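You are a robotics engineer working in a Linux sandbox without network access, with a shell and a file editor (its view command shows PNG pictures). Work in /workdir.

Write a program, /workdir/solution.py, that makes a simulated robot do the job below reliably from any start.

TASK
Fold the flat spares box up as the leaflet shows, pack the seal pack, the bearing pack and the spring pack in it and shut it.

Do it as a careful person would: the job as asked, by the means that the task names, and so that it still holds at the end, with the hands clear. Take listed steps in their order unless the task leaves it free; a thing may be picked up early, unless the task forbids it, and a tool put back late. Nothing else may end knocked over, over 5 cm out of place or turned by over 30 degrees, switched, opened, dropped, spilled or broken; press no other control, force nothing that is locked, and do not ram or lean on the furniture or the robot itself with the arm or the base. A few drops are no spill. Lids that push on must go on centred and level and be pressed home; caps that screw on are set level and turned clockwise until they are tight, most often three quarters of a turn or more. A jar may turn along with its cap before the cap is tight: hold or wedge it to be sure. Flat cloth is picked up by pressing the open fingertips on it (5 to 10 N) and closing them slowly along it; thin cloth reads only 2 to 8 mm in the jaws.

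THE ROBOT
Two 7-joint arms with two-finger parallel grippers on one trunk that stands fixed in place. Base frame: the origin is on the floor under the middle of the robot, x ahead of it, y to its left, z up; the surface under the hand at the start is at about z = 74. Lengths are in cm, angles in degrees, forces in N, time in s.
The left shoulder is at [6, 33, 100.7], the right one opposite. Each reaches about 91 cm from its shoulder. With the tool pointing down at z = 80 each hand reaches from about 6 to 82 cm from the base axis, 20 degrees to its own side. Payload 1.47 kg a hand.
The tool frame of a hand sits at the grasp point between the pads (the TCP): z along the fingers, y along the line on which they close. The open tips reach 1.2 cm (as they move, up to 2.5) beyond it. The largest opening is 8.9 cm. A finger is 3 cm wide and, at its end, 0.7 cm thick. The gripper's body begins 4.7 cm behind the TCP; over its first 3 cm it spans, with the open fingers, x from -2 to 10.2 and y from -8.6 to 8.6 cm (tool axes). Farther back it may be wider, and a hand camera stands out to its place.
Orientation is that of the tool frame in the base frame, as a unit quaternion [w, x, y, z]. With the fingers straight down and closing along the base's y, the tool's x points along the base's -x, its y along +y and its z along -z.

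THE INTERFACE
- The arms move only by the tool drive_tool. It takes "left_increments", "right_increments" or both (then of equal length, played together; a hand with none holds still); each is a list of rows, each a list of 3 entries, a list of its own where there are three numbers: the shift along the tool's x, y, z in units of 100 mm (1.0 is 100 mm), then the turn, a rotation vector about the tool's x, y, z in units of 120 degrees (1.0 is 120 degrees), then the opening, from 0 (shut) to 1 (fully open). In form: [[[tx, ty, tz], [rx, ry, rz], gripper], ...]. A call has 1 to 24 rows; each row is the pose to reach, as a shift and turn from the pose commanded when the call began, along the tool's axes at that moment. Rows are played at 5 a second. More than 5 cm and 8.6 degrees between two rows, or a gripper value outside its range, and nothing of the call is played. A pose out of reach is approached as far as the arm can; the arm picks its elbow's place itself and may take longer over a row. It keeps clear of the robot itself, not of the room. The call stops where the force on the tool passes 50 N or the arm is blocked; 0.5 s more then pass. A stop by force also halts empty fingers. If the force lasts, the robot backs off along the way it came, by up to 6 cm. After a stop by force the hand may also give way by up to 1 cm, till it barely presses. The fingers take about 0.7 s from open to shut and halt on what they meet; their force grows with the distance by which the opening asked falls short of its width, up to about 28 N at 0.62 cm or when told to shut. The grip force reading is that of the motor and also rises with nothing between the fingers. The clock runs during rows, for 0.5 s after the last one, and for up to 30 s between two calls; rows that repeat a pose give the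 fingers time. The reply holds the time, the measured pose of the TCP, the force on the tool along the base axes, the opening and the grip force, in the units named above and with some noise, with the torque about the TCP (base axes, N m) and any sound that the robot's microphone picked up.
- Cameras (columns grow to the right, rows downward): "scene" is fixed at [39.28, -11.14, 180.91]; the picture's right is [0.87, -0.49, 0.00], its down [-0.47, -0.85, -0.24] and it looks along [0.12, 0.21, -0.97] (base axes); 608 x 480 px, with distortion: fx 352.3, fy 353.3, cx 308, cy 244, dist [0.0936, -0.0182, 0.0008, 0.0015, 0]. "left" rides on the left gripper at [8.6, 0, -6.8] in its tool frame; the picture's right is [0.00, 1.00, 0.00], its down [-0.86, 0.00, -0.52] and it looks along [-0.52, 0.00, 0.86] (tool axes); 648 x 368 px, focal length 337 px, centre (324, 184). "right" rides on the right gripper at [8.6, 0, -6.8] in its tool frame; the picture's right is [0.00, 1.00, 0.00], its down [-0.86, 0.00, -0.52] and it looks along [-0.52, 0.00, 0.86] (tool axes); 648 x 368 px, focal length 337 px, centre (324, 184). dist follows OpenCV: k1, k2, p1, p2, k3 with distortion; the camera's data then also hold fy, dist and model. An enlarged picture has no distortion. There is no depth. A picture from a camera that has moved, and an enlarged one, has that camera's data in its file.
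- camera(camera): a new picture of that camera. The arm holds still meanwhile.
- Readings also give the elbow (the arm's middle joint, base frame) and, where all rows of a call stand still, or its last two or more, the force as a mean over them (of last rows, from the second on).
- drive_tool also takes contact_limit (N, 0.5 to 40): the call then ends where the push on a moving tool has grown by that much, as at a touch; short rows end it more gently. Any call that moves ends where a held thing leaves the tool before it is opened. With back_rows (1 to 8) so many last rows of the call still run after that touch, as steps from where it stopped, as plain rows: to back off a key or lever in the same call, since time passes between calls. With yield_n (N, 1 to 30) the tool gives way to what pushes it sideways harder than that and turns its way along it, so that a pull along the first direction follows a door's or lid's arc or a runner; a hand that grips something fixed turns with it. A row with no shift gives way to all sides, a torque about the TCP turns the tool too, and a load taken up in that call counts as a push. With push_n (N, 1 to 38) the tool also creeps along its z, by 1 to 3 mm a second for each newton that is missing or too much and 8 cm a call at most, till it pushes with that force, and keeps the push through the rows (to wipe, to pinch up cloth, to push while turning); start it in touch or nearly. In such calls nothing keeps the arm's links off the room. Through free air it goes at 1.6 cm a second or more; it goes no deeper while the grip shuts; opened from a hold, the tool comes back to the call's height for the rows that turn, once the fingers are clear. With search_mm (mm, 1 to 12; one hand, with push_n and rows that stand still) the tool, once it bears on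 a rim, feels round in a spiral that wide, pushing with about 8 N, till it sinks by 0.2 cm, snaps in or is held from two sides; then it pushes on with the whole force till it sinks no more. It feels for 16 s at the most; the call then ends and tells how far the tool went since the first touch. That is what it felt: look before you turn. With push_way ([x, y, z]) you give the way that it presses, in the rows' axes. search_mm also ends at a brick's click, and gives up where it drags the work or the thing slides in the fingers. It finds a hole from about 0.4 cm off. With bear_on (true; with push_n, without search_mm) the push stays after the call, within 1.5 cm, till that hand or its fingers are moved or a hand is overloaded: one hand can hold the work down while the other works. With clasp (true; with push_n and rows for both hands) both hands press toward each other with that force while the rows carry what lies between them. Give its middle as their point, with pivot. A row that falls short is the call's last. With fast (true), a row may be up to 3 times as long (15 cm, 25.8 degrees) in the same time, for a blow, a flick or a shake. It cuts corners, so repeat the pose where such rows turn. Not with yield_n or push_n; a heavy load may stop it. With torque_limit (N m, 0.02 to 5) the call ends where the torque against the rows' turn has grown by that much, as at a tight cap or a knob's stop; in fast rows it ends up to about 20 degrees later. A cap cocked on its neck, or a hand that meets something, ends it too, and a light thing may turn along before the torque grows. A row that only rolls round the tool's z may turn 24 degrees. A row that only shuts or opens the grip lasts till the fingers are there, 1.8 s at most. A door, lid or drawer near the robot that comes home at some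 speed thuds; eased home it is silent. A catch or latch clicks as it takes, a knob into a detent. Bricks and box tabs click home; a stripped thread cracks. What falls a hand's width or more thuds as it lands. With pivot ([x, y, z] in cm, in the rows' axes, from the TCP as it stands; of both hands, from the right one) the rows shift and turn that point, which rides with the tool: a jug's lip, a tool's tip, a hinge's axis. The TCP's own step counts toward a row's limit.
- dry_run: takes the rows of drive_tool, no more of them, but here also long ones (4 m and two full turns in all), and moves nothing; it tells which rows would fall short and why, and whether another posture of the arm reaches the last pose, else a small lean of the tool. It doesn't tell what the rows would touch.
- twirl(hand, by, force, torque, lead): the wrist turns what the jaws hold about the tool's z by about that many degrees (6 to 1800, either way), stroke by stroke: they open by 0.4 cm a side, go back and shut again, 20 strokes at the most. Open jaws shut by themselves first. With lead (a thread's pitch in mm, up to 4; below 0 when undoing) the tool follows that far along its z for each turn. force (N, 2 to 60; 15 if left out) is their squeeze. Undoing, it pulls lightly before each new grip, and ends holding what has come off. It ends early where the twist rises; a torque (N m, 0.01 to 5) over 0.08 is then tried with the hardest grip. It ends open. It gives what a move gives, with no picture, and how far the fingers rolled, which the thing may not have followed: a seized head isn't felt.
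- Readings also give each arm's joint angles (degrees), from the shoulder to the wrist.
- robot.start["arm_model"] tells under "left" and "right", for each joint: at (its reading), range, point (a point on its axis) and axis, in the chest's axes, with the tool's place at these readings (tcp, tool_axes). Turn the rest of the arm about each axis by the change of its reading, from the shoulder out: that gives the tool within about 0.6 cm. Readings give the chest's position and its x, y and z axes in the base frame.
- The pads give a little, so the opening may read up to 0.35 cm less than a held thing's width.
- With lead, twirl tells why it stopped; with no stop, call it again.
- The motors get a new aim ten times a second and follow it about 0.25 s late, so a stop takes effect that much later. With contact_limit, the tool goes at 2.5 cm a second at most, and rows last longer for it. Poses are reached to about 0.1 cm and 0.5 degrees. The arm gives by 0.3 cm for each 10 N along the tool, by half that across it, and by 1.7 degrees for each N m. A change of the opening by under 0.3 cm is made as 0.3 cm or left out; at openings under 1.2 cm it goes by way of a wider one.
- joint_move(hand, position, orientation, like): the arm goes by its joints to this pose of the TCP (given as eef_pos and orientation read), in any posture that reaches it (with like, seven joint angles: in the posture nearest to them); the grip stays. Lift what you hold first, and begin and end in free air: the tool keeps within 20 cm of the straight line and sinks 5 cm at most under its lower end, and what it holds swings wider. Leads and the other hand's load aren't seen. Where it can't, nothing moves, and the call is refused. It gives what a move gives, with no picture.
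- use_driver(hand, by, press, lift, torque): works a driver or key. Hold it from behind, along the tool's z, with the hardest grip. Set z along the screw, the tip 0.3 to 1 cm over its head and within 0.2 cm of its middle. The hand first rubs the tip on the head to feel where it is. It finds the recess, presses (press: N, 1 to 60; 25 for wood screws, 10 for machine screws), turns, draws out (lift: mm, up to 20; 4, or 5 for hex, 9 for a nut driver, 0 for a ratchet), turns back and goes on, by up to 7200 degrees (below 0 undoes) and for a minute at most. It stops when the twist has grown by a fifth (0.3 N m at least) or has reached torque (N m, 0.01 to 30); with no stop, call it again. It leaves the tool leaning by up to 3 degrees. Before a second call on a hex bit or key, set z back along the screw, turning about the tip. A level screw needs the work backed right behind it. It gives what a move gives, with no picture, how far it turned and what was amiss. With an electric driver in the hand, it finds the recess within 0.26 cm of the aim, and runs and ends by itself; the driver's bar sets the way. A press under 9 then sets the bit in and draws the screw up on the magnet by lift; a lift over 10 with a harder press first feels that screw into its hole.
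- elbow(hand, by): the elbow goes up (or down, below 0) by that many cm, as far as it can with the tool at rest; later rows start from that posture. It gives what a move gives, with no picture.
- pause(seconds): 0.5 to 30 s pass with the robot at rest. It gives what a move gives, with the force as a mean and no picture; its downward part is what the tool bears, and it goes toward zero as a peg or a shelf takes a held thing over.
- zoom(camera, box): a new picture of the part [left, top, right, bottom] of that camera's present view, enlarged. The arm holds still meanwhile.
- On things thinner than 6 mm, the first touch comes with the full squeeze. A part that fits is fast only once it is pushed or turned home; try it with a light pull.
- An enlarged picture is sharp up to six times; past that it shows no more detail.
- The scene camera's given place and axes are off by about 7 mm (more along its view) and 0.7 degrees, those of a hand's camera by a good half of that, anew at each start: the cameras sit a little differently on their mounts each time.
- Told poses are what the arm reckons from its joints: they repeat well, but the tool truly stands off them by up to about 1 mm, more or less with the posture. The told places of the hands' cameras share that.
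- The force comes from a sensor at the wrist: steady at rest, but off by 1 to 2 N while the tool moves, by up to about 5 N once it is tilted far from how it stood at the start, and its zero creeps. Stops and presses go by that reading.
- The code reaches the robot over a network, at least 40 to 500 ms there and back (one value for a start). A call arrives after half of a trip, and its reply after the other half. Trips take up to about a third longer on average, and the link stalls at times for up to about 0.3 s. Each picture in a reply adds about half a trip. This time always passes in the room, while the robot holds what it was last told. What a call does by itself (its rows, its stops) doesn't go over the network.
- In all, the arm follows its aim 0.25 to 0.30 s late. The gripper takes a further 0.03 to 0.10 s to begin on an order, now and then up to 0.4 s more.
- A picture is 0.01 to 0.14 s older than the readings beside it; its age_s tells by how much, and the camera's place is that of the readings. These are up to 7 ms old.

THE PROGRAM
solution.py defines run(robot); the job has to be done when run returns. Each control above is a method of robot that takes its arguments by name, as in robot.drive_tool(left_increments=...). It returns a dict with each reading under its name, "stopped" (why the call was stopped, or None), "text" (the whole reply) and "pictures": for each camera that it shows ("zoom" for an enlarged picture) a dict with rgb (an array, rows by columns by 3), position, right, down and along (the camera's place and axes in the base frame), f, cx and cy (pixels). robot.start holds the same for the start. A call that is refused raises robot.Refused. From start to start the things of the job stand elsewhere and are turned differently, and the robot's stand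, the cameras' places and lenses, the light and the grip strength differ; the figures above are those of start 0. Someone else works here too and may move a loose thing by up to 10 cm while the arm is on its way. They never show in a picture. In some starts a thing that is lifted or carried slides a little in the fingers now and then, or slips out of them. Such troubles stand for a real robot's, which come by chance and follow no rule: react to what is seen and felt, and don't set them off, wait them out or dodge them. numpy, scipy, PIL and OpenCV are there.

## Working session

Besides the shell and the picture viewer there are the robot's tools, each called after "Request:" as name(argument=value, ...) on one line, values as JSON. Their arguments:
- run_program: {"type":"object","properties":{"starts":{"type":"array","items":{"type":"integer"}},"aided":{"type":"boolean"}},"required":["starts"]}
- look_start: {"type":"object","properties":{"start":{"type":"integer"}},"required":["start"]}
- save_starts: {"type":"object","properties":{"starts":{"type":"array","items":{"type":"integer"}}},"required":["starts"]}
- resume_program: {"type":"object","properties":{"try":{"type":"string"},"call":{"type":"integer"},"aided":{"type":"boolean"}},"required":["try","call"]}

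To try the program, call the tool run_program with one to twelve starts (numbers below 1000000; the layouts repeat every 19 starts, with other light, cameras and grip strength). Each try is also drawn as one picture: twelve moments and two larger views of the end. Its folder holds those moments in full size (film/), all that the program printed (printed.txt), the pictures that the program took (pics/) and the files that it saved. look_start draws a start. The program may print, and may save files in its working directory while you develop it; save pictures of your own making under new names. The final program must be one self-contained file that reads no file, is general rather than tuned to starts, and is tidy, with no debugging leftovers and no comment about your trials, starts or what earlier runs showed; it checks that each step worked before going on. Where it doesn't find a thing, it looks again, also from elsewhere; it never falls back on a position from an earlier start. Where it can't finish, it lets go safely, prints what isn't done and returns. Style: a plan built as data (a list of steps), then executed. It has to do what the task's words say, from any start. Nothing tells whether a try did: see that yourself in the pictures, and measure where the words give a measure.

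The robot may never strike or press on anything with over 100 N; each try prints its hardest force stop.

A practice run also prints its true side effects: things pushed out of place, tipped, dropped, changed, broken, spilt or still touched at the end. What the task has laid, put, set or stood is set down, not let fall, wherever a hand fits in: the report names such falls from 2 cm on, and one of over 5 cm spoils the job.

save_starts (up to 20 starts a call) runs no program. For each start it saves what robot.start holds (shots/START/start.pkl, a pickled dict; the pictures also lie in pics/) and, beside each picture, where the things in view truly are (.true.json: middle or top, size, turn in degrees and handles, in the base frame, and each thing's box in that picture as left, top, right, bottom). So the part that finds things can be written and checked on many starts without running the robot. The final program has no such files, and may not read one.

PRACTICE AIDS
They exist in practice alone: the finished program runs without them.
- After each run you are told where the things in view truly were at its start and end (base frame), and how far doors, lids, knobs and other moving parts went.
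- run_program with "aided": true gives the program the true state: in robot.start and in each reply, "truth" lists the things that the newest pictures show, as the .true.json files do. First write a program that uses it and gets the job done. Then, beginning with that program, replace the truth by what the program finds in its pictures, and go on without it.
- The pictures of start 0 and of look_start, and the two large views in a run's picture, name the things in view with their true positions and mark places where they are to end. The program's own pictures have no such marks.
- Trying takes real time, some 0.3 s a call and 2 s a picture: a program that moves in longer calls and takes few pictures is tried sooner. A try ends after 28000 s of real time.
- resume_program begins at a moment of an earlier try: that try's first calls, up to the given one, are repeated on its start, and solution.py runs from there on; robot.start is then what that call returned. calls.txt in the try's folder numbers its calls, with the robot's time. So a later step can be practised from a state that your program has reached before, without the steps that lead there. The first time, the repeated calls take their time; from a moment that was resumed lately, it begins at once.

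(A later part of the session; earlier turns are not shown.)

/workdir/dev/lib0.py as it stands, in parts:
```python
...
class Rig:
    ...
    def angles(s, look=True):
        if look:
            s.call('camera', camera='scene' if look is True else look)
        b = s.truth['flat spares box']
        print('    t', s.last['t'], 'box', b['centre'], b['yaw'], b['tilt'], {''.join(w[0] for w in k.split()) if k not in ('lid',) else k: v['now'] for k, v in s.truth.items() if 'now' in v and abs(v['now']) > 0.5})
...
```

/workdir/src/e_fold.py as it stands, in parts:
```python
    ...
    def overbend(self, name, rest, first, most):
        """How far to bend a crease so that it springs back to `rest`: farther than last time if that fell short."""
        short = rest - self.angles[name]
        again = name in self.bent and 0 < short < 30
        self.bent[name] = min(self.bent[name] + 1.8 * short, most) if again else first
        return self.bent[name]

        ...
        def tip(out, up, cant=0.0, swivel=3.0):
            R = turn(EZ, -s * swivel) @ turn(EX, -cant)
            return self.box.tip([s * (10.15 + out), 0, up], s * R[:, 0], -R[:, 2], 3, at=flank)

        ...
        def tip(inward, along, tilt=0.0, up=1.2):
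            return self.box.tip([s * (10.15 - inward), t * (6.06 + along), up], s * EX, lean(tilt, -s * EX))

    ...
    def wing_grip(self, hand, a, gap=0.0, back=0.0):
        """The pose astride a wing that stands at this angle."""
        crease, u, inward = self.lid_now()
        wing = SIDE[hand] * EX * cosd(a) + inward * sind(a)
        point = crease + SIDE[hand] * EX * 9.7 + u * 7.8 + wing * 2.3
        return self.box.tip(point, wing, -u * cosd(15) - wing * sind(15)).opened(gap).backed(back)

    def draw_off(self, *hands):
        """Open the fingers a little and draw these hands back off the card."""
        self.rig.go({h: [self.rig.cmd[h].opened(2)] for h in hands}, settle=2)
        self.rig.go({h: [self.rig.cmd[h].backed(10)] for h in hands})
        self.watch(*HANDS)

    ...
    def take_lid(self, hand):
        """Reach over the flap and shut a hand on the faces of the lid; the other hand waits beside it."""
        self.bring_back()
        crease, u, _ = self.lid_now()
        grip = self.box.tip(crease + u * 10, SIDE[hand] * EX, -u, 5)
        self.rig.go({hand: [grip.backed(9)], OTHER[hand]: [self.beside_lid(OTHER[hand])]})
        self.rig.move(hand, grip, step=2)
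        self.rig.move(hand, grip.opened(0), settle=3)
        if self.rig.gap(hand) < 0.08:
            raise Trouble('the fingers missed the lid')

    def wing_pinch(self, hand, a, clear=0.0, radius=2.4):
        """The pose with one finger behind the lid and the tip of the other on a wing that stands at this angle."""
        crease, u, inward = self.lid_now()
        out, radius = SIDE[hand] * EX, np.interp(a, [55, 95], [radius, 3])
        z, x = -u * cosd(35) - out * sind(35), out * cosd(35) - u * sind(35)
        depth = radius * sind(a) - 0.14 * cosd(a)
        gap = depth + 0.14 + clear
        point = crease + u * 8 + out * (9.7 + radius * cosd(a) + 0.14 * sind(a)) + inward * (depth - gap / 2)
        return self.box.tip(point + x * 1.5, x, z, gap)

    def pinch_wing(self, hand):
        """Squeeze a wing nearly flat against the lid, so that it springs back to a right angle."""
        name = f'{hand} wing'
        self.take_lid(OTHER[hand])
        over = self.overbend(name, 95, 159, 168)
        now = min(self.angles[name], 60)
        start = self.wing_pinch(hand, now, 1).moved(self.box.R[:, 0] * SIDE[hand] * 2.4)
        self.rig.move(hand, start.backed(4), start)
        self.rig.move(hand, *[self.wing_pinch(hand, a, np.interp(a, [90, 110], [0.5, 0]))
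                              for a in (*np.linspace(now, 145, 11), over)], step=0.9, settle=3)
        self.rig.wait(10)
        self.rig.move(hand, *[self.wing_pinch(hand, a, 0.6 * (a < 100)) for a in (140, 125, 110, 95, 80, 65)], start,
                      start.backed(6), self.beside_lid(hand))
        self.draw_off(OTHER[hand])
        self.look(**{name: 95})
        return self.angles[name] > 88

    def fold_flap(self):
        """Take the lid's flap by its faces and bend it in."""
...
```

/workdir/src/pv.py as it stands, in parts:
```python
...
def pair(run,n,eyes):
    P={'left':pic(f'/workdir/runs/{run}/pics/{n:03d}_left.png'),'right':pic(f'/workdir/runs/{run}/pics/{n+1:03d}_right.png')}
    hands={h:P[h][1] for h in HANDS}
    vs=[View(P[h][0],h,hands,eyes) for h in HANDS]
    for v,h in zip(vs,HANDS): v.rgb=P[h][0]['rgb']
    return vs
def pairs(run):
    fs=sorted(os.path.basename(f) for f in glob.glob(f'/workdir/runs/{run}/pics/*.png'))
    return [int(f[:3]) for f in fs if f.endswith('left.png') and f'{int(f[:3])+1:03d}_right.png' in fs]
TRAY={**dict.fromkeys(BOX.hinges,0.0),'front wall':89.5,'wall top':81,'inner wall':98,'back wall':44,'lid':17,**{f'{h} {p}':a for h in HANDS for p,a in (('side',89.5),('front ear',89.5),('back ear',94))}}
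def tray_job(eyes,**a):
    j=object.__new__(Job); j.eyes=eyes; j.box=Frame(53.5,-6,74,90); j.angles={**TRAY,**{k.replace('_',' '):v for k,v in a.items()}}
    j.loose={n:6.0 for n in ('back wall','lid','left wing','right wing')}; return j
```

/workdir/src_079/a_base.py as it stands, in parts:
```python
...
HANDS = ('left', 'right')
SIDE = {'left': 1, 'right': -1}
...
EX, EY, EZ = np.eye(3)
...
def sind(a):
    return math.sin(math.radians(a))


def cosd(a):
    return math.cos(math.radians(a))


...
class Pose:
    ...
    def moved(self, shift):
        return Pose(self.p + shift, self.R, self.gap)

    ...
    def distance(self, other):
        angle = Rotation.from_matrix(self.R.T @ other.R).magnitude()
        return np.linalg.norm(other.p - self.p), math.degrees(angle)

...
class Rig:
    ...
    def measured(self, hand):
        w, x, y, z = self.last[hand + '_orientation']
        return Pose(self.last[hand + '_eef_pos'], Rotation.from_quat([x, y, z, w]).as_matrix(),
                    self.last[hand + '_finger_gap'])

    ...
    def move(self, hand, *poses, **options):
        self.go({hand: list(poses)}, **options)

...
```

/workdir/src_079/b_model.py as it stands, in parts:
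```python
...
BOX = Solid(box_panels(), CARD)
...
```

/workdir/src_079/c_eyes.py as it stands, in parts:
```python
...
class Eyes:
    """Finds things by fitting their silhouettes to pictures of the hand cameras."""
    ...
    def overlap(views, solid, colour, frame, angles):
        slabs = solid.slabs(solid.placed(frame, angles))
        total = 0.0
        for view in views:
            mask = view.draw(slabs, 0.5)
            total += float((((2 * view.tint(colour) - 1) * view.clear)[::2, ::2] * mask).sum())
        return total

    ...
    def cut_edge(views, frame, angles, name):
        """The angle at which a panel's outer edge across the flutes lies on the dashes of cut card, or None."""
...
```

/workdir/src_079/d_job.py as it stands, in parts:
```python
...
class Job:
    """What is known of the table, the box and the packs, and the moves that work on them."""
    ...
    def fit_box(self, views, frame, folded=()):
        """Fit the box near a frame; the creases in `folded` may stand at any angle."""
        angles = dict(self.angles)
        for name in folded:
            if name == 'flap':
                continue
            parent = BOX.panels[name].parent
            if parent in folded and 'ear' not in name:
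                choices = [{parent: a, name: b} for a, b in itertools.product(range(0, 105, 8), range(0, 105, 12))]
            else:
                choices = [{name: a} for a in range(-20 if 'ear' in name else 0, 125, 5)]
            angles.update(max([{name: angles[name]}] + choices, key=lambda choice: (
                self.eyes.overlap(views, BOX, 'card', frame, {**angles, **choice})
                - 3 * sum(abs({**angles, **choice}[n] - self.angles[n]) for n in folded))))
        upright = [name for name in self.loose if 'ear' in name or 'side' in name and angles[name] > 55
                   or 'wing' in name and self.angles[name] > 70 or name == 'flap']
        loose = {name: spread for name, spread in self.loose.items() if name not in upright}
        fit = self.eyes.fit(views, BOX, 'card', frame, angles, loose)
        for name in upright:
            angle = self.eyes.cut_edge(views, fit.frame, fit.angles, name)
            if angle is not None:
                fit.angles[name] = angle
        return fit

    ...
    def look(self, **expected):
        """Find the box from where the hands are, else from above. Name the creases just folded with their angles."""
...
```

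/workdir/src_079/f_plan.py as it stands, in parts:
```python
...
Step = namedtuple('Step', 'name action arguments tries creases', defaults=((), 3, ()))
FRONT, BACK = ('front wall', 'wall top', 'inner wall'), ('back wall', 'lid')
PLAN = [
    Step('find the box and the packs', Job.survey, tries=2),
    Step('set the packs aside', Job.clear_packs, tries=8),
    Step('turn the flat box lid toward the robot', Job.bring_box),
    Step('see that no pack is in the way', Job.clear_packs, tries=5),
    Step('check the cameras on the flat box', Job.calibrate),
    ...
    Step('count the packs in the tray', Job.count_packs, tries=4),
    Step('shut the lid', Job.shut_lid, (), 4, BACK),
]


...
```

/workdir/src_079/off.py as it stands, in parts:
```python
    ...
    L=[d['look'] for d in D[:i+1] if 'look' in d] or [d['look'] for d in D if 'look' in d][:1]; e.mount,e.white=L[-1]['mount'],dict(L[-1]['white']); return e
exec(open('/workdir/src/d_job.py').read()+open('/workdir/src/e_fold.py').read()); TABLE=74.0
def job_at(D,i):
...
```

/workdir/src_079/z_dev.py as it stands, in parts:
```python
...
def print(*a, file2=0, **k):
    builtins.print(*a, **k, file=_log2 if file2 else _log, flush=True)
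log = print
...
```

```bash
cd /workdir/src && cat > /tmp/t.py <<'EOF'
exec(open('/workdir/src/pv.py').read())
import sys
run=sys.argv[1]
e=Eyes(None,74.0); out=[]
ns=pairs(run)
for n in [n for n in ns if n>240]:
    vs=pair(run,n,e)
    j=tray_job(e,left_wing=46,right_wing=46)
    if n==ns[-1] and '208' not in run: j.angles.update({'back wall':88,'lid':93,'flap':86,'left wing':92,'right wing':92}); j.loose={'back wall':6,'lid':6}
    f=j.fit_box(vs,j.box,[])
    if f.share<0.6: continue
    s=f'{run[-3:]} {n} {f.share:.2f}'
    for w in ('left wing','right wing'):
        c=lambda a:e.overlap(vs,BOX,'card',f.frame,{**f.angles,w:a}); c0=c(95)
        g=[c(a)-c0 for a in range(-20,60,5)]
        s+=f' | {int(max(g)):4d}@{-20+5*int(np.argmax(g)):3d} {int(c(45)-c0):4d} {Eyes.cut_edge(vs,f.frame,f.angles,w)}'
    out.append(s)
print('\n'.join(out))
EOF
for k in 0 1 2 3 4 5 6 7 9; do ./py /tmp/t.py 079_start20$k > /tmp/o$k.txt 2>&1 & done; wait; cat /tmp/o[0-79].txt | awk '{print}' | cut -c1-80 | paste - - | column -t -s$'\t'
```

```text
bash: column: command not found
```

```bash
cat /tmp/o[0-79].txt | tr -s ' ' | sed 's/\.0//g' | paste - - 
```

```text
200 322 0.63 | 1222@-20 230 None | 393@-20 23 125	200 337 0.84 | 826@ 0 143 None | 770@ 5 153 None
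200 346 0.98 | 171@ 45 171 46 | 196@ 50 171 48	200 358 0.94 | -134@ 55 -283 97 | 206@ 45 206 47
200 370 0.94 | -141@ 55 -268 97 | 62@ 55 -96 60	200 382 0.93 | -118@ 55 -240 97 | -85@ 55 -233 93
200 395 0.89 | -136@ 55 -281 96 | -97@ 55 -226 93	200 412 0.89 | -143@ 55 -282 96 | -101@ 55 -231 94
200 430 0.89 | -132@ 55 -270 96 | -91@ 55 -235 94	200 445 0.89 | -144@ 55 -282 96 | -95@ 55 -254 94
200 467 10 | -146@ 55 -216 105 | -142@ 55 -210 106	201 335 0.66 | 710@ 5 204 None | 588@-10 206 None
201 344 0.81 | 225@ 45 225 46 | 303@ 40 257 40	201 356 0.80 | 74@ 55 10 57 | 322@ 40 257 40
201 368 0.80 | -2@ 55 -106 99 | 271@ 45 271 44	201 380 0.78 | -9@ 55 -99 96 | 18@ 55 -111 85
201 394 0.69 | -10@ 50 -23 86 | 120@ 55 10 80	201 409 0.70 | -5@ 55 -27 87 | 122@ 55 0 81
201 426 0.71 | 0@ 55 -26 87 | 95@ 55 -29 82	201 442 0.69 | 12@ 55 -32 88 | 101@ 55 -16 82
201 463 0.66 | -153@ 55 -217 105 | -49@ 55 -105 97	202 256 0.63 | 1221@-20 227 None | 356@-20 23 None
202 270 0.71 | 737@ 5 196 None | 712@ 0 268 107	202 280 0.87 | 233@ 45 233 None | 288@ 40 253 43
202 292 0.90 | 384@ 35 272 None | 289@ 40 261 42	202 304 0.92 | 4@ 55 -106 None | 272@ 40 264 43
202 316 0.88 | 0@ 55 -107 None | 406@ 35 276 None	202 328 0.87 | 1@ 55 -110 None | 414@ 35 288 None
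202 340 0.85 | 0@ 55 -116 None | 635@ 15 276 None	202 352 0.84 | 7@ 55 -94 None | 649@ 15 291 100
202 365 0.84 | 2@ 55 -98 None | 633@ 15 318 None	202 380 0.78 | 0@ 55 -96 None | 626@ 15 284 101
202 397 0.80 | 9@ 55 -92 None | 617@ 15 279 None	202 413 0.83 | -4@ 55 -105 84 | 633@ 15 293 98
202 434 0.84 | -133@ 55 -194 100 | 436@ -5 169 40	203 255 0.64 | 1225@-20 210 None | 332@-20 21 122
203 269 0.81 | 770@ -5 161 None | 685@ 5 247 105	203 279 0.96 | 207@ 45 207 45 | 231@ 45 231 48
203 292 0.91 | -106@ 55 -183 91 | 270@ 45 270 45	203 304 0.93 | -110@ 55 -207 91 | 71@ 55 -36 64
203 316 0.92 | -110@ 55 -216 91 | 53@ 55 -48 93	203 330 0.87 | -97@ 55 -193 90 | 34@ 55 -55 93
203 346 0.86 | -97@ 55 -193 90 | 34@ 55 -51 93	203 363 0.87 | -89@ 55 -189 90 | 37@ 55 -57 93
203 378 0.86 | -107@ 55 -200 90 | 16@ 55 -76 93	203 400 10 | -150@ 55 -206 104 | -150@ 55 -217 105
204 292 0.60 | 1216@-20 286 None | 74@ 25 2 109	204 307 0.78 | 760@ 0 180 None | 551@ 5 289 None
204 316 0.92 | 273@ 45 273 45 | 316@ 40 316 42	204 328 0.93 | 426@ 35 345 None | 318@ 40 292 40
204 340 0.90 | -53@ 55 -166 88 | 361@ 40 308 40	204 353 0.90 | -28@ 55 -152 88 | -1@ 55 -137 92
204 367 0.85 | -52@ 55 -161 87 | 28@ 55 -113 92	204 383 0.84 | -53@ 55 -178 87 | 19@ 55 -127 92
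204 394 0.85 | -44@ 55 -151 87 | 6@ 55 -130 92	204 412 0.85 | -49@ 55 -168 88 | 33@ 55 -109 92
204 428 0.84 | -38@ 55 -147 87 | 22@ 55 -113 92	204 449 10 | -141@ 55 -205 102 | -125@ 55 -188 100
205 288 0.79 | 25@-20 0 None | 1192@-20 149 None	205 329 0.61 | 258@ 45 258 44 | 200@ 50 176 49
205 341 0.62 | 56@ 55 -40 57 | 202@ 50 182 48	205 365 0.61 | -37@ 55 -149 98 | 88@ 55 -36 57
205 377 0.64 | -28@ 55 -138 101 | 116@ 55 17 55	205 400 0.64 | -61@ 55 -161 102 | -13@ 55 -124 89
205 414 0.61 | -75@ 55 -200 103 | 0@ 55 -133 89	205 486 0.60 | -124@ 55 -181 103 | -108@ 55 -161 107
206 264 0.63 | 1263@-20 267 None | 420@-20 5 120	206 279 0.80 | 841@ -5 160 None | 847@ 0 154 None
206 290 0.98 | 213@ 45 213 47 | 235@ 45 235 46	206 302 0.94 | -131@ 55 -268 99 | 245@ 45 245 45
206 314 0.94 | -156@ 55 -278 100 | -65@ 55 -215 94	206 328 0.90 | -164@ 55 -313 100 | -80@ 55 -225 94
206 344 0.85 | -158@ 55 -311 100 | -72@ 55 -221 94	206 360 0.85 | -165@ 55 -311 100 | -65@ 55 -210 94
206 376 0.84 | -155@ 55 -285 100 | -83@ 55 -222 93	206 398 0.99 | -141@ 55 -209 104 | -145@ 55 -203 105
207 297 0.64 | 1254@-20 242 None | 465@-20 23 125	207 311 0.72 | 807@ 0 147 None | 773@ 0 146 None
207 321 0.84 | 352@ 40 279 None | 172@ 45 172 45	207 333 0.83 | 201@ 50 158 50 | 195@ 45 195 45
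207 345 0.81 | 18@ 55 -75 90 | 158@ 50 137 47	207 357 0.82 | 10@ 55 -88 89 | 39@ 55 -109 56
207 369 0.89 | -86@ 55 -223 98 | -95@ 55 -243 95	207 382 0.86 | -81@ 55 -240 99 | -75@ 55 -226 95
207 398 0.79 | -72@ 55 -230 96 | -87@ 55 -265 96	207 414 0.78 | -62@ 55 -221 96 | -87@ 55 -262 96
207 432 0.84 | -109@ 55 -259 101 | -53@ 55 -219 92	207 453 0.80 | 21@ 55 -29 92 | -148@ 55 -218 104
209 346 0.75 | 197@ 45 197 46 | 226@ 45 226 44	209 357 0.73 | -111@ 55 -246 97 | 234@ 45 234 44
209 369 0.72 | -116@ 55 -240 95 | -11@ 55 -154 85	209 382 0.72 | -128@ 55 -243 96 | -39@ 55 -153 97
209 395 0.68 | -99@ 55 -211 95 | -36@ 55 -159 97	209 411 0.66 | -97@ 55 -209 94 | -40@ 55 -147 96
209 427 0.65 | -102@ 55 -216 95 | -33@ 55 -152 96	
```

```bash
cd /workdir/src && cat > /tmp/ed.py <<'EOF'
import sys; sys.path.insert(0,'/workdir/src')
def sub(f,a,b):
    s=open(f).read(); assert s.count(a)==1,(a,s.count(a)); open(f,'w').write(s.replace(a,b))
f='/workdir/src/e_fold.py'
sub(f,"""        grip = self.box.tip(crease + u * 10, SIDE[hand] * EX, -u, 5)
""","""        out = SIDE[hand] * EX
        grip = self.box.tip(crease + u * 10.2, out, -u * cosd(14) - out * sind(14), 5)
""")
sub(f,"""    def wing_pinch(self, hand, a, clear=0.0, radius=2.4):""","""    def wing_pinch(self, hand, a, clear=0.0):""")
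sub(f,"np.interp(a, [55, 95], [radius, 3])","np.interp(a, [55, 95], [2.5, 3])")
sub(f,"""        now = min(self.angles[name], 60)
        start = self.wing_pinch(hand, now, 1).moved(self.box.R[:, 0] * SIDE[hand] * 2.4)
""","""        now = min(self.angles[name], 60) - 15
        start = self.wing_pinch(hand, now, 1).moved(self.box.R[:, 0] * SIDE[hand] * 2.2)
""")
sub(f,"np.linspace(now, 145, 11), over)","np.linspace(now, 145, 13), over)")
sub(f,"""        return self.angles[name] > 88

    def fold_flap""","""        return self.angles[name] > 88 and not self.stands_out(name)

    def stands_out(self, wing):
        \"\"\"Whether the outline of the box, as it was last seen, fits better with this wing spread than folded in.\"\"\"
        folded, *spread = [self.eyes.overlap(self.views, BOX, 'card', self.box, {**self.angles, wing: a})
                           for a in (92, 45, 20, -5)]
        return max(spread) > folded + 70

    def fold_flap""")
s=open(f).read().rstrip('\n')+'''

    def check_wings(self):
        """See that no wing has been left outside the shut box."""
        self.look()
        return not any(self.stands_out(f'{hand} wing') for hand in HANDS)
'''
open(f,'w').write(s)
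sub('/workdir/src/d_job.py',"'wing' in name and self.angles[name] > 70","'wing' in name and angles[name] > 70")
sub('/workdir/src/f_plan.py',"""    Step('shut the lid', Job.shut_lid, (), 4, BACK),
""","""    Step('shut the lid', Job.shut_lid, (), 4, BACK),
    Step('see that the wings are inside', Job.check_wings, tries=2),
""")
EOF
python3 /tmp/ed.py
cat > x_a.py <<'EOF'
TRACE, CHUNK, SHOW, CAMS, BELOW, LAST = ('wing in',), 4, ('lw', 'rw', 'lid', 'bw', 'f'), ('scene',), 13, None
def probe(self):
    self.take_lid('right'); log(self.rig.last['right_joint angles'])
    h = 'left'
    self.rig.move(h, self.wing_grip(h, 46, 5, 7), self.wing_grip(h, 46, 5)); self.rig.move(h, self.wing_grip(h, 46), settle=3)
    self.rig.move(h, *[self.wing_grip(h, a) for a in np.linspace(46, -20, 8)], settle=3)
    self.rig.move(h, self.wing_grip(h, 5))
    self.draw_off(*HANDS); self.look(left_wing=95); log(self.stands_out('left wing'), self.stands_out('right wing'))
    return True
_tl = Job.take_lid
def tl(self, hand): _tl(self, hand); log('joints', hand, self.rig.last[hand + '_joint angles'], self.rig.cmd[hand].distance(self.rig.measured(hand)))
Job.take_lid = tl
i = [s.name for s in PLAN].index('fold the left wing in')
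PLAN.insert(i, Step('probe', probe, (), 1)); RENAME = 'probe'
EOF
./mk 075_start43 "left wing in" x_a.py x_trace.py
```

```text
fold the left wing in call 248
```

Request:
resume_program(try="075_start43", call=248, aided=true)

```text
start 43: the program ran to its end; ended at 861 s after 177 calls; force stops 0; side effects: none; picture: runs/081_start43/film.png
truly, at the start (base frame, cm): flat spares box middle [57.4, -5.0, 74.1], turned 124.0 degrees; seal pack middle [46.1, 15.2, 74.9], turned -5.0 degrees; flat spares box inside top [57.3, -5.1, 74.3], turned 124.0 degrees; bearing pack middle [60.8, -35.2, 74.9], turned -108.0 degrees; spring pack middle [73.5, -37.0, 74.9], turned 8.0 degrees; flat spares box right side middle [50.3, 5.4, 74.1], turned to 0.0 degrees (shut 90.0, open 0.0); flat spares box right back ear middle [43.1, 0.4, 74.1], turned to 0.0 degrees (shut 90.0, open 0.0); flat spares box right front ear middle [57.8, 10.5, 74.1], turned to -0.0 degrees (shut 90.0, open 0.0); flat spares box right lid wing middle [36.6, -5.4, 74.1], turned to 0.0 degrees (shut 90.0, open 0.0); flat spares box back wall middle [50.2, -10.0, 74.1], turned to -0.0 degrees (shut 90.0, open 0.0); flat spares box left lid wing middle [49.6, -24.3, 74.1], turned to 0.0 degrees (shut 90.0, open 0.0); flat spares box front wall middle [64.7, 0.0, 74.1], turned to -0.0 degrees (shut 90.0, open 0.0); flat spares box lid middle [43.3, -14.7, 74.1], turned to -0.0 degrees (shut 90.0, open 0.0); flat spares box left back ear middle [57.3, -20.3, 74.1], turned to 0.0 degrees (shut 90.0, open 0.0); flat spares box wall top middle [67.0, 1.6, 74.1], turned to -0.0 degrees (shut 90.0, open 0.0); flat spares box lid flap middle [36.9, -19.1, 74.1], turned to 0.0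 degrees (shut 90.0, open 0.0)
truly, at the end (base frame, cm): flat spares box inside top [53.4, -6.2, 74.3], turned 89.0 degrees; flat spares box left lid wing middle [53.0, -16.0, 77.0], turned to 87.9 degrees (shut 90.0, open 0.0); flat spares box right lid wing middle [53.2, 3.4, 77.0], turned to 91.0 degrees (shut 90.0, open 0.0); flat spares box right side middle [53.7, 3.9, 76.6], turned to 90.1 degrees (shut 90.0, open 0.0); flat spares box left side middle [53.5, -16.4, 76.6], turned to 90.1 degrees (shut 90.0, open 0.0); flat spares box lid middle [52.9, -6.2, 78.8], turned to 94.4 degrees (shut 90.0, open 0.0); flat spares box wall top middle [59.7, -6.3, 79.0], turned to 80.8 degrees (shut 90.0, open 0.0); flat spares box back wall middle [47.1, -6.2, 76.6], turned to 87.5 degrees (shut 90.0, open 0.0); flat spares box lid flap middle [58.9, -6.3, 76.6], turned to 85.3 degrees (shut 90.0, open 0.0); flat spares box inner wall middle [59.3, -6.3, 76.7], turned to 98.3 degrees (shut 90.0, open 0.0); flat spares box front wall middle [60.0, -6.3, 76.6], turned to 89.5 degrees (shut 90.0, open 0.0)
truly, parts that move: flat spares box right side turns from 90 (shut) to 0 (open) degrees: 0 at the start, 0 to 90.1 on the way, 90.1 at the end; flat spares box right back ear turns from 90 (shut) to 0 (open) degrees: 0 at the start, 0 to 93.8 on the way, 89.4 at the end; flat spares box right front ear turns from 90 (shut) to 0 (open) degrees: -0 at the start, -0 to -0 on the way, -0 at the end; flat spares box right lid wing turns from 90 (shut) to 0 (open) degrees: 0 at the start, -20.1 to 155 on the way, 91 at the end; flat spares box back wall turns from 90 (shut) to 0 (open) degrees: -0 at the start, -0 to 90.7 on the way, 87.5 at the end; flat spares box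 left lid wing turns from 90 (shut) to 0 (open) degrees: 0 at the start, 0 to 149.2 on the way, 87.9 at the end; flat spares box front wall turns from 90 (shut) to 0 (open) degrees: -0 at the start, -0 to 89.5 on the way, 89.5 at the end; flat spares box lid turns from 90 (shut) to 0 (open) degrees: -0 at the start, -0 to 94.4 on the way, 94.4 at the end
```

```bash
cd /workdir; cat runs/081_start43/log.txt | cut -c1-200
```

```text
[248] t=517 probe
joints right [17.3, -17.1, 19.4, 162.5, -35.7, 1.4, 159.6] (np.float64(0.042513749832844686), 0.208376624579712)
[17.3, -17.1, 19.4, 162.5, -35.7, 1.4, 159.6]
  [260] look 0.97/401 at 53.6 -6.3 89 err -0.13 0.00 0.0 | wt 81(+0) iw 98(-0) bw 43(+1) lid 16(-1) ls 90(-1) lw 4(+0) lbe 94(+2) rs 90(-1) rw 47(-1) rbe 94(+1)
True True
[260] t=539 fold the left wing in
  T263  r [-0.  15.  12.3] g5.0 F[-1.  0.  0.] bw 43 lid 16 f -0 lw 4 rw 47 box [ 0.1 -0. ] -0
  T265  r [ 0.1 14.9 12.2] g0.3 F[-1.  0.  1.] bw 44 lid 16 f -0 lw 4 rw 47 box [ 0.1 -0. ] -0
joints right [18.2, -17.0, 18.5, 162.4, -35.3, 1.6, 159.2] (np.float64(0.02682175897863282), 0.2706846927733421)
  T267  l [15.5 14.3  9.3] g0.6 F[-1. -0.  1.] bw 44 lid 16 f -0 lw 4 rw 47 box [ 0.1 -0. ] -0
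  T269  l [13.1 13.3  9.8] g1.6 F[ 1.  1. -1.] bw 43 lid 16 f 0 lw 34 rw 47 box [-0.1 -0.1] -1
  T271  l [11.6 12.7 10.2] g3.4 F[ 3.  1. -1.] bw 44 lid 16 f 0 lw 73 rw 47 box [-0.2 -0.1] -1
  T273  l [ 9.1 12.5 10.3] g2.5 F[3. 0. 1.] bw 43 lid 16 f 0 lw 126 rw 47 box [-0.4 -0.1] -1
   [274] STOP stopped in row 5 (left hand): the held thing left the tool; the commanded pose is now the measured one
  T275  l [ 8.3 13.  10. ] g1.4 F[4. 1. 0.] bw 43 lid 17 f 0 lw 155 rw 47 box [-0.4 -0.1] -1
  T278  l [10.8 12.4 10.2] g3.7 F[-0. -0.  0.] bw 43 lid 17 f 0 lw 92 rw 47 box [-0.3 -0.1] -1
  T282  r [-0.2 14.9 12.1] g2.0 F[-0.  0.  1.] bw 43 lid 17 f 0 lw 92 rw 47 box [-0.3 -0.1] -1
  [286] look 0.96/404 at 53.6 -6.8 89 err -0.17 0.05 -0.2 | lw 92(+2)
[286] t=578 fold the right wing in
  T289  l [-0.  14.9 12.3] g5.0 F[-1. -0.  0.] bw 43 lid 17 f 0 lw 92 rw 47 box [ 0.2 -0.1] 0
  T291  l [-0.  14.8 12.2] g0.3 F[-0. -0.  1.] bw 44 lid 16 f 0 lw 92 rw 47 box [ 0.2 -0.1] 0
joints left [-45.8, -8.0, 95.6, 142.5, -39.5, 8.2, 174.8] (np.float64(0.09295145579144376), 0.28734487048605295)
  T293  r [-15.6  13.6   9.7] g2.2 F[-1.  0.  2.] bw 44 lid 16 f 0 lw 92 rw 47 box [ 0.2 -0.1] 0
  T295  r [-12.6  12.9  10.1] g2.8 F[-2.  0.  2.] bw 44 lid 15 f 0 lw 92 rw 55 box [ 0.3 -0.2] 0
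  T297  r [-11.   12.5  10.3] g3.4 F[-4.  1.  1.] bw 44 lid 15 f 0 lw 92 rw 86 box [ 0.4 -0.2] 1
  T299  r [-9.3 12.5 10.2] g2.4 F[-4. -1.  2.] bw 43 lid 16 f 0 lw 92 rw 123 box [ 0.5 -0.2] 1
   [300] STOP stopped in row 5 (right hand): the held thing left the tool; the commanded pose is now the measured one
  T301  r [-8.6 12.9 10. ] g1.5 F[-5. -1.  2.] bw 42 lid 17 f 0 lw 92 rw 149 box [ 0.5 -0.2] 1
  T304  r [-10.7  12.4  10.2] g3.8 F[-1.  0.  2.] bw 42 lid 17 f 0 lw 92 rw 90 box [ 0.5 -0.2] 0
  T308  l [ 0.2 14.8 12. ] g2.0 F[-1. -1.  1.] bw 42 lid 17 f 0 lw 92 rw 88 box [ 0.5 -0.2] 0
  [312] look 0.98/438 at 53.9 -6.5 89 err -0.18 0.02 0.3 | rw 88(+2)
[312] t=615 fold the flap in
  [325] look 0.91/537 at 53.9 -6.4 90 err -0.15 -0.00 -0.4 | f 55(-1)
[325] t=650 pack the seal pack
   [335] STOP stopped in row 7 (right hand): the force on the tool changed by as much as was asked; the commanded pose now lies on the row's lin
  [342] look 0.90/493 at 53.9 -6.3 90 err -0.13 0.00 -0.3 |
[342] t=686 pack the bearing pack
  [358] look 0.94/481 at 53.9 -6.3 90 err -0.13 -0.01 -0.3 |
[358] t=716 pack the spring pack
   [365] STOP stopped in row 6 (right hand): the held thing left the tool; the commanded pose is now the measured one
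pack the spring pack: stopped in row 6 (right hand): the held thing left the tool; the commanded pose is now the measured one
  [371] look 0.94/482 at 53.9 -6.3 90 err -0.13 0.00 -0.4 | f 55(-5)
   [380] STOP stopped in row 11 (right hand): the held thing left the tool; the commanded pose is now the measured one
pack the spring pack: stopped in row 11 (right hand): the held thing left the tool; the commanded pose is now the measured one
  [386] look 0.93/461 at 53.9 -6.3 90 err -0.15 0.00 -0.3 | lid 17(+3) f 55(-6)
  [403] look 0.93/460 at 53.9 -6.4 90 err -0.13 -0.02 -0.3 | lid 17(+4) f 55(-7)
[403] t=793 count the packs in the tray
[403] t=793 shut the lid
  [423] look 1.00/367 at 53.6 -6.4 89 err -0.19 0.03 -0.0 | bw 88(-0) lid 94(+1) f 85(-37) lbe 89(+7) rbe 89(+6)
[423] t=859 see that the wings are inside
  [425] look 1.00/365 at 53.6 -6.4 89 err -0.19 0.04 -0.0 | f 85(-37) lbe 89(+7) rbe 89(+6)
The box is folded, packed and shut.
```

```bash
cd /workdir/src && cat > /tmp/ed.py <<'EOF'
def sub(f,a,b):
    s=open(f).read(); assert s.count(a)==1,(a,s.count(a)); open(f,'w').write(s.replace(a,b))
f='/workdir/src/e_fold.py'
sub(f,"""np.linspace(now, 145, 13), over)], step=0.9, settle=3)
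""","""np.linspace(now, 145, 13), over)], step=0.9, settle=2)
        self.rig.move(hand, self.wing_pinch(hand, over), settle=3)
""")
sub(f,"self.overbend(name, 95, 159, 168)","self.overbend(name, 95, 160, 168)")
sub(f,'''"""Squeeze a wing nearly flat against the lid, so that it springs back to a right angle."""''',
'''"""Sweep a wing round and squeeze it nearly flat against the lid, so that it springs back to a right angle.

        The other hand holds the lid meanwhile; else the push would turn the whole box.
        """''')
EOF
python3 /tmp/ed.py; ./mk final; awk 'length>120' ../solution.py | wc -l; python3 -m pyflakes ../solution.py 2>&1 | head; rm -rf ../src_082; cp -r ../src ../src_082; grep -n "take_wings\|leave_wings" ../solution.py
```

```text
0
python3.13: No module named pyflakes
```

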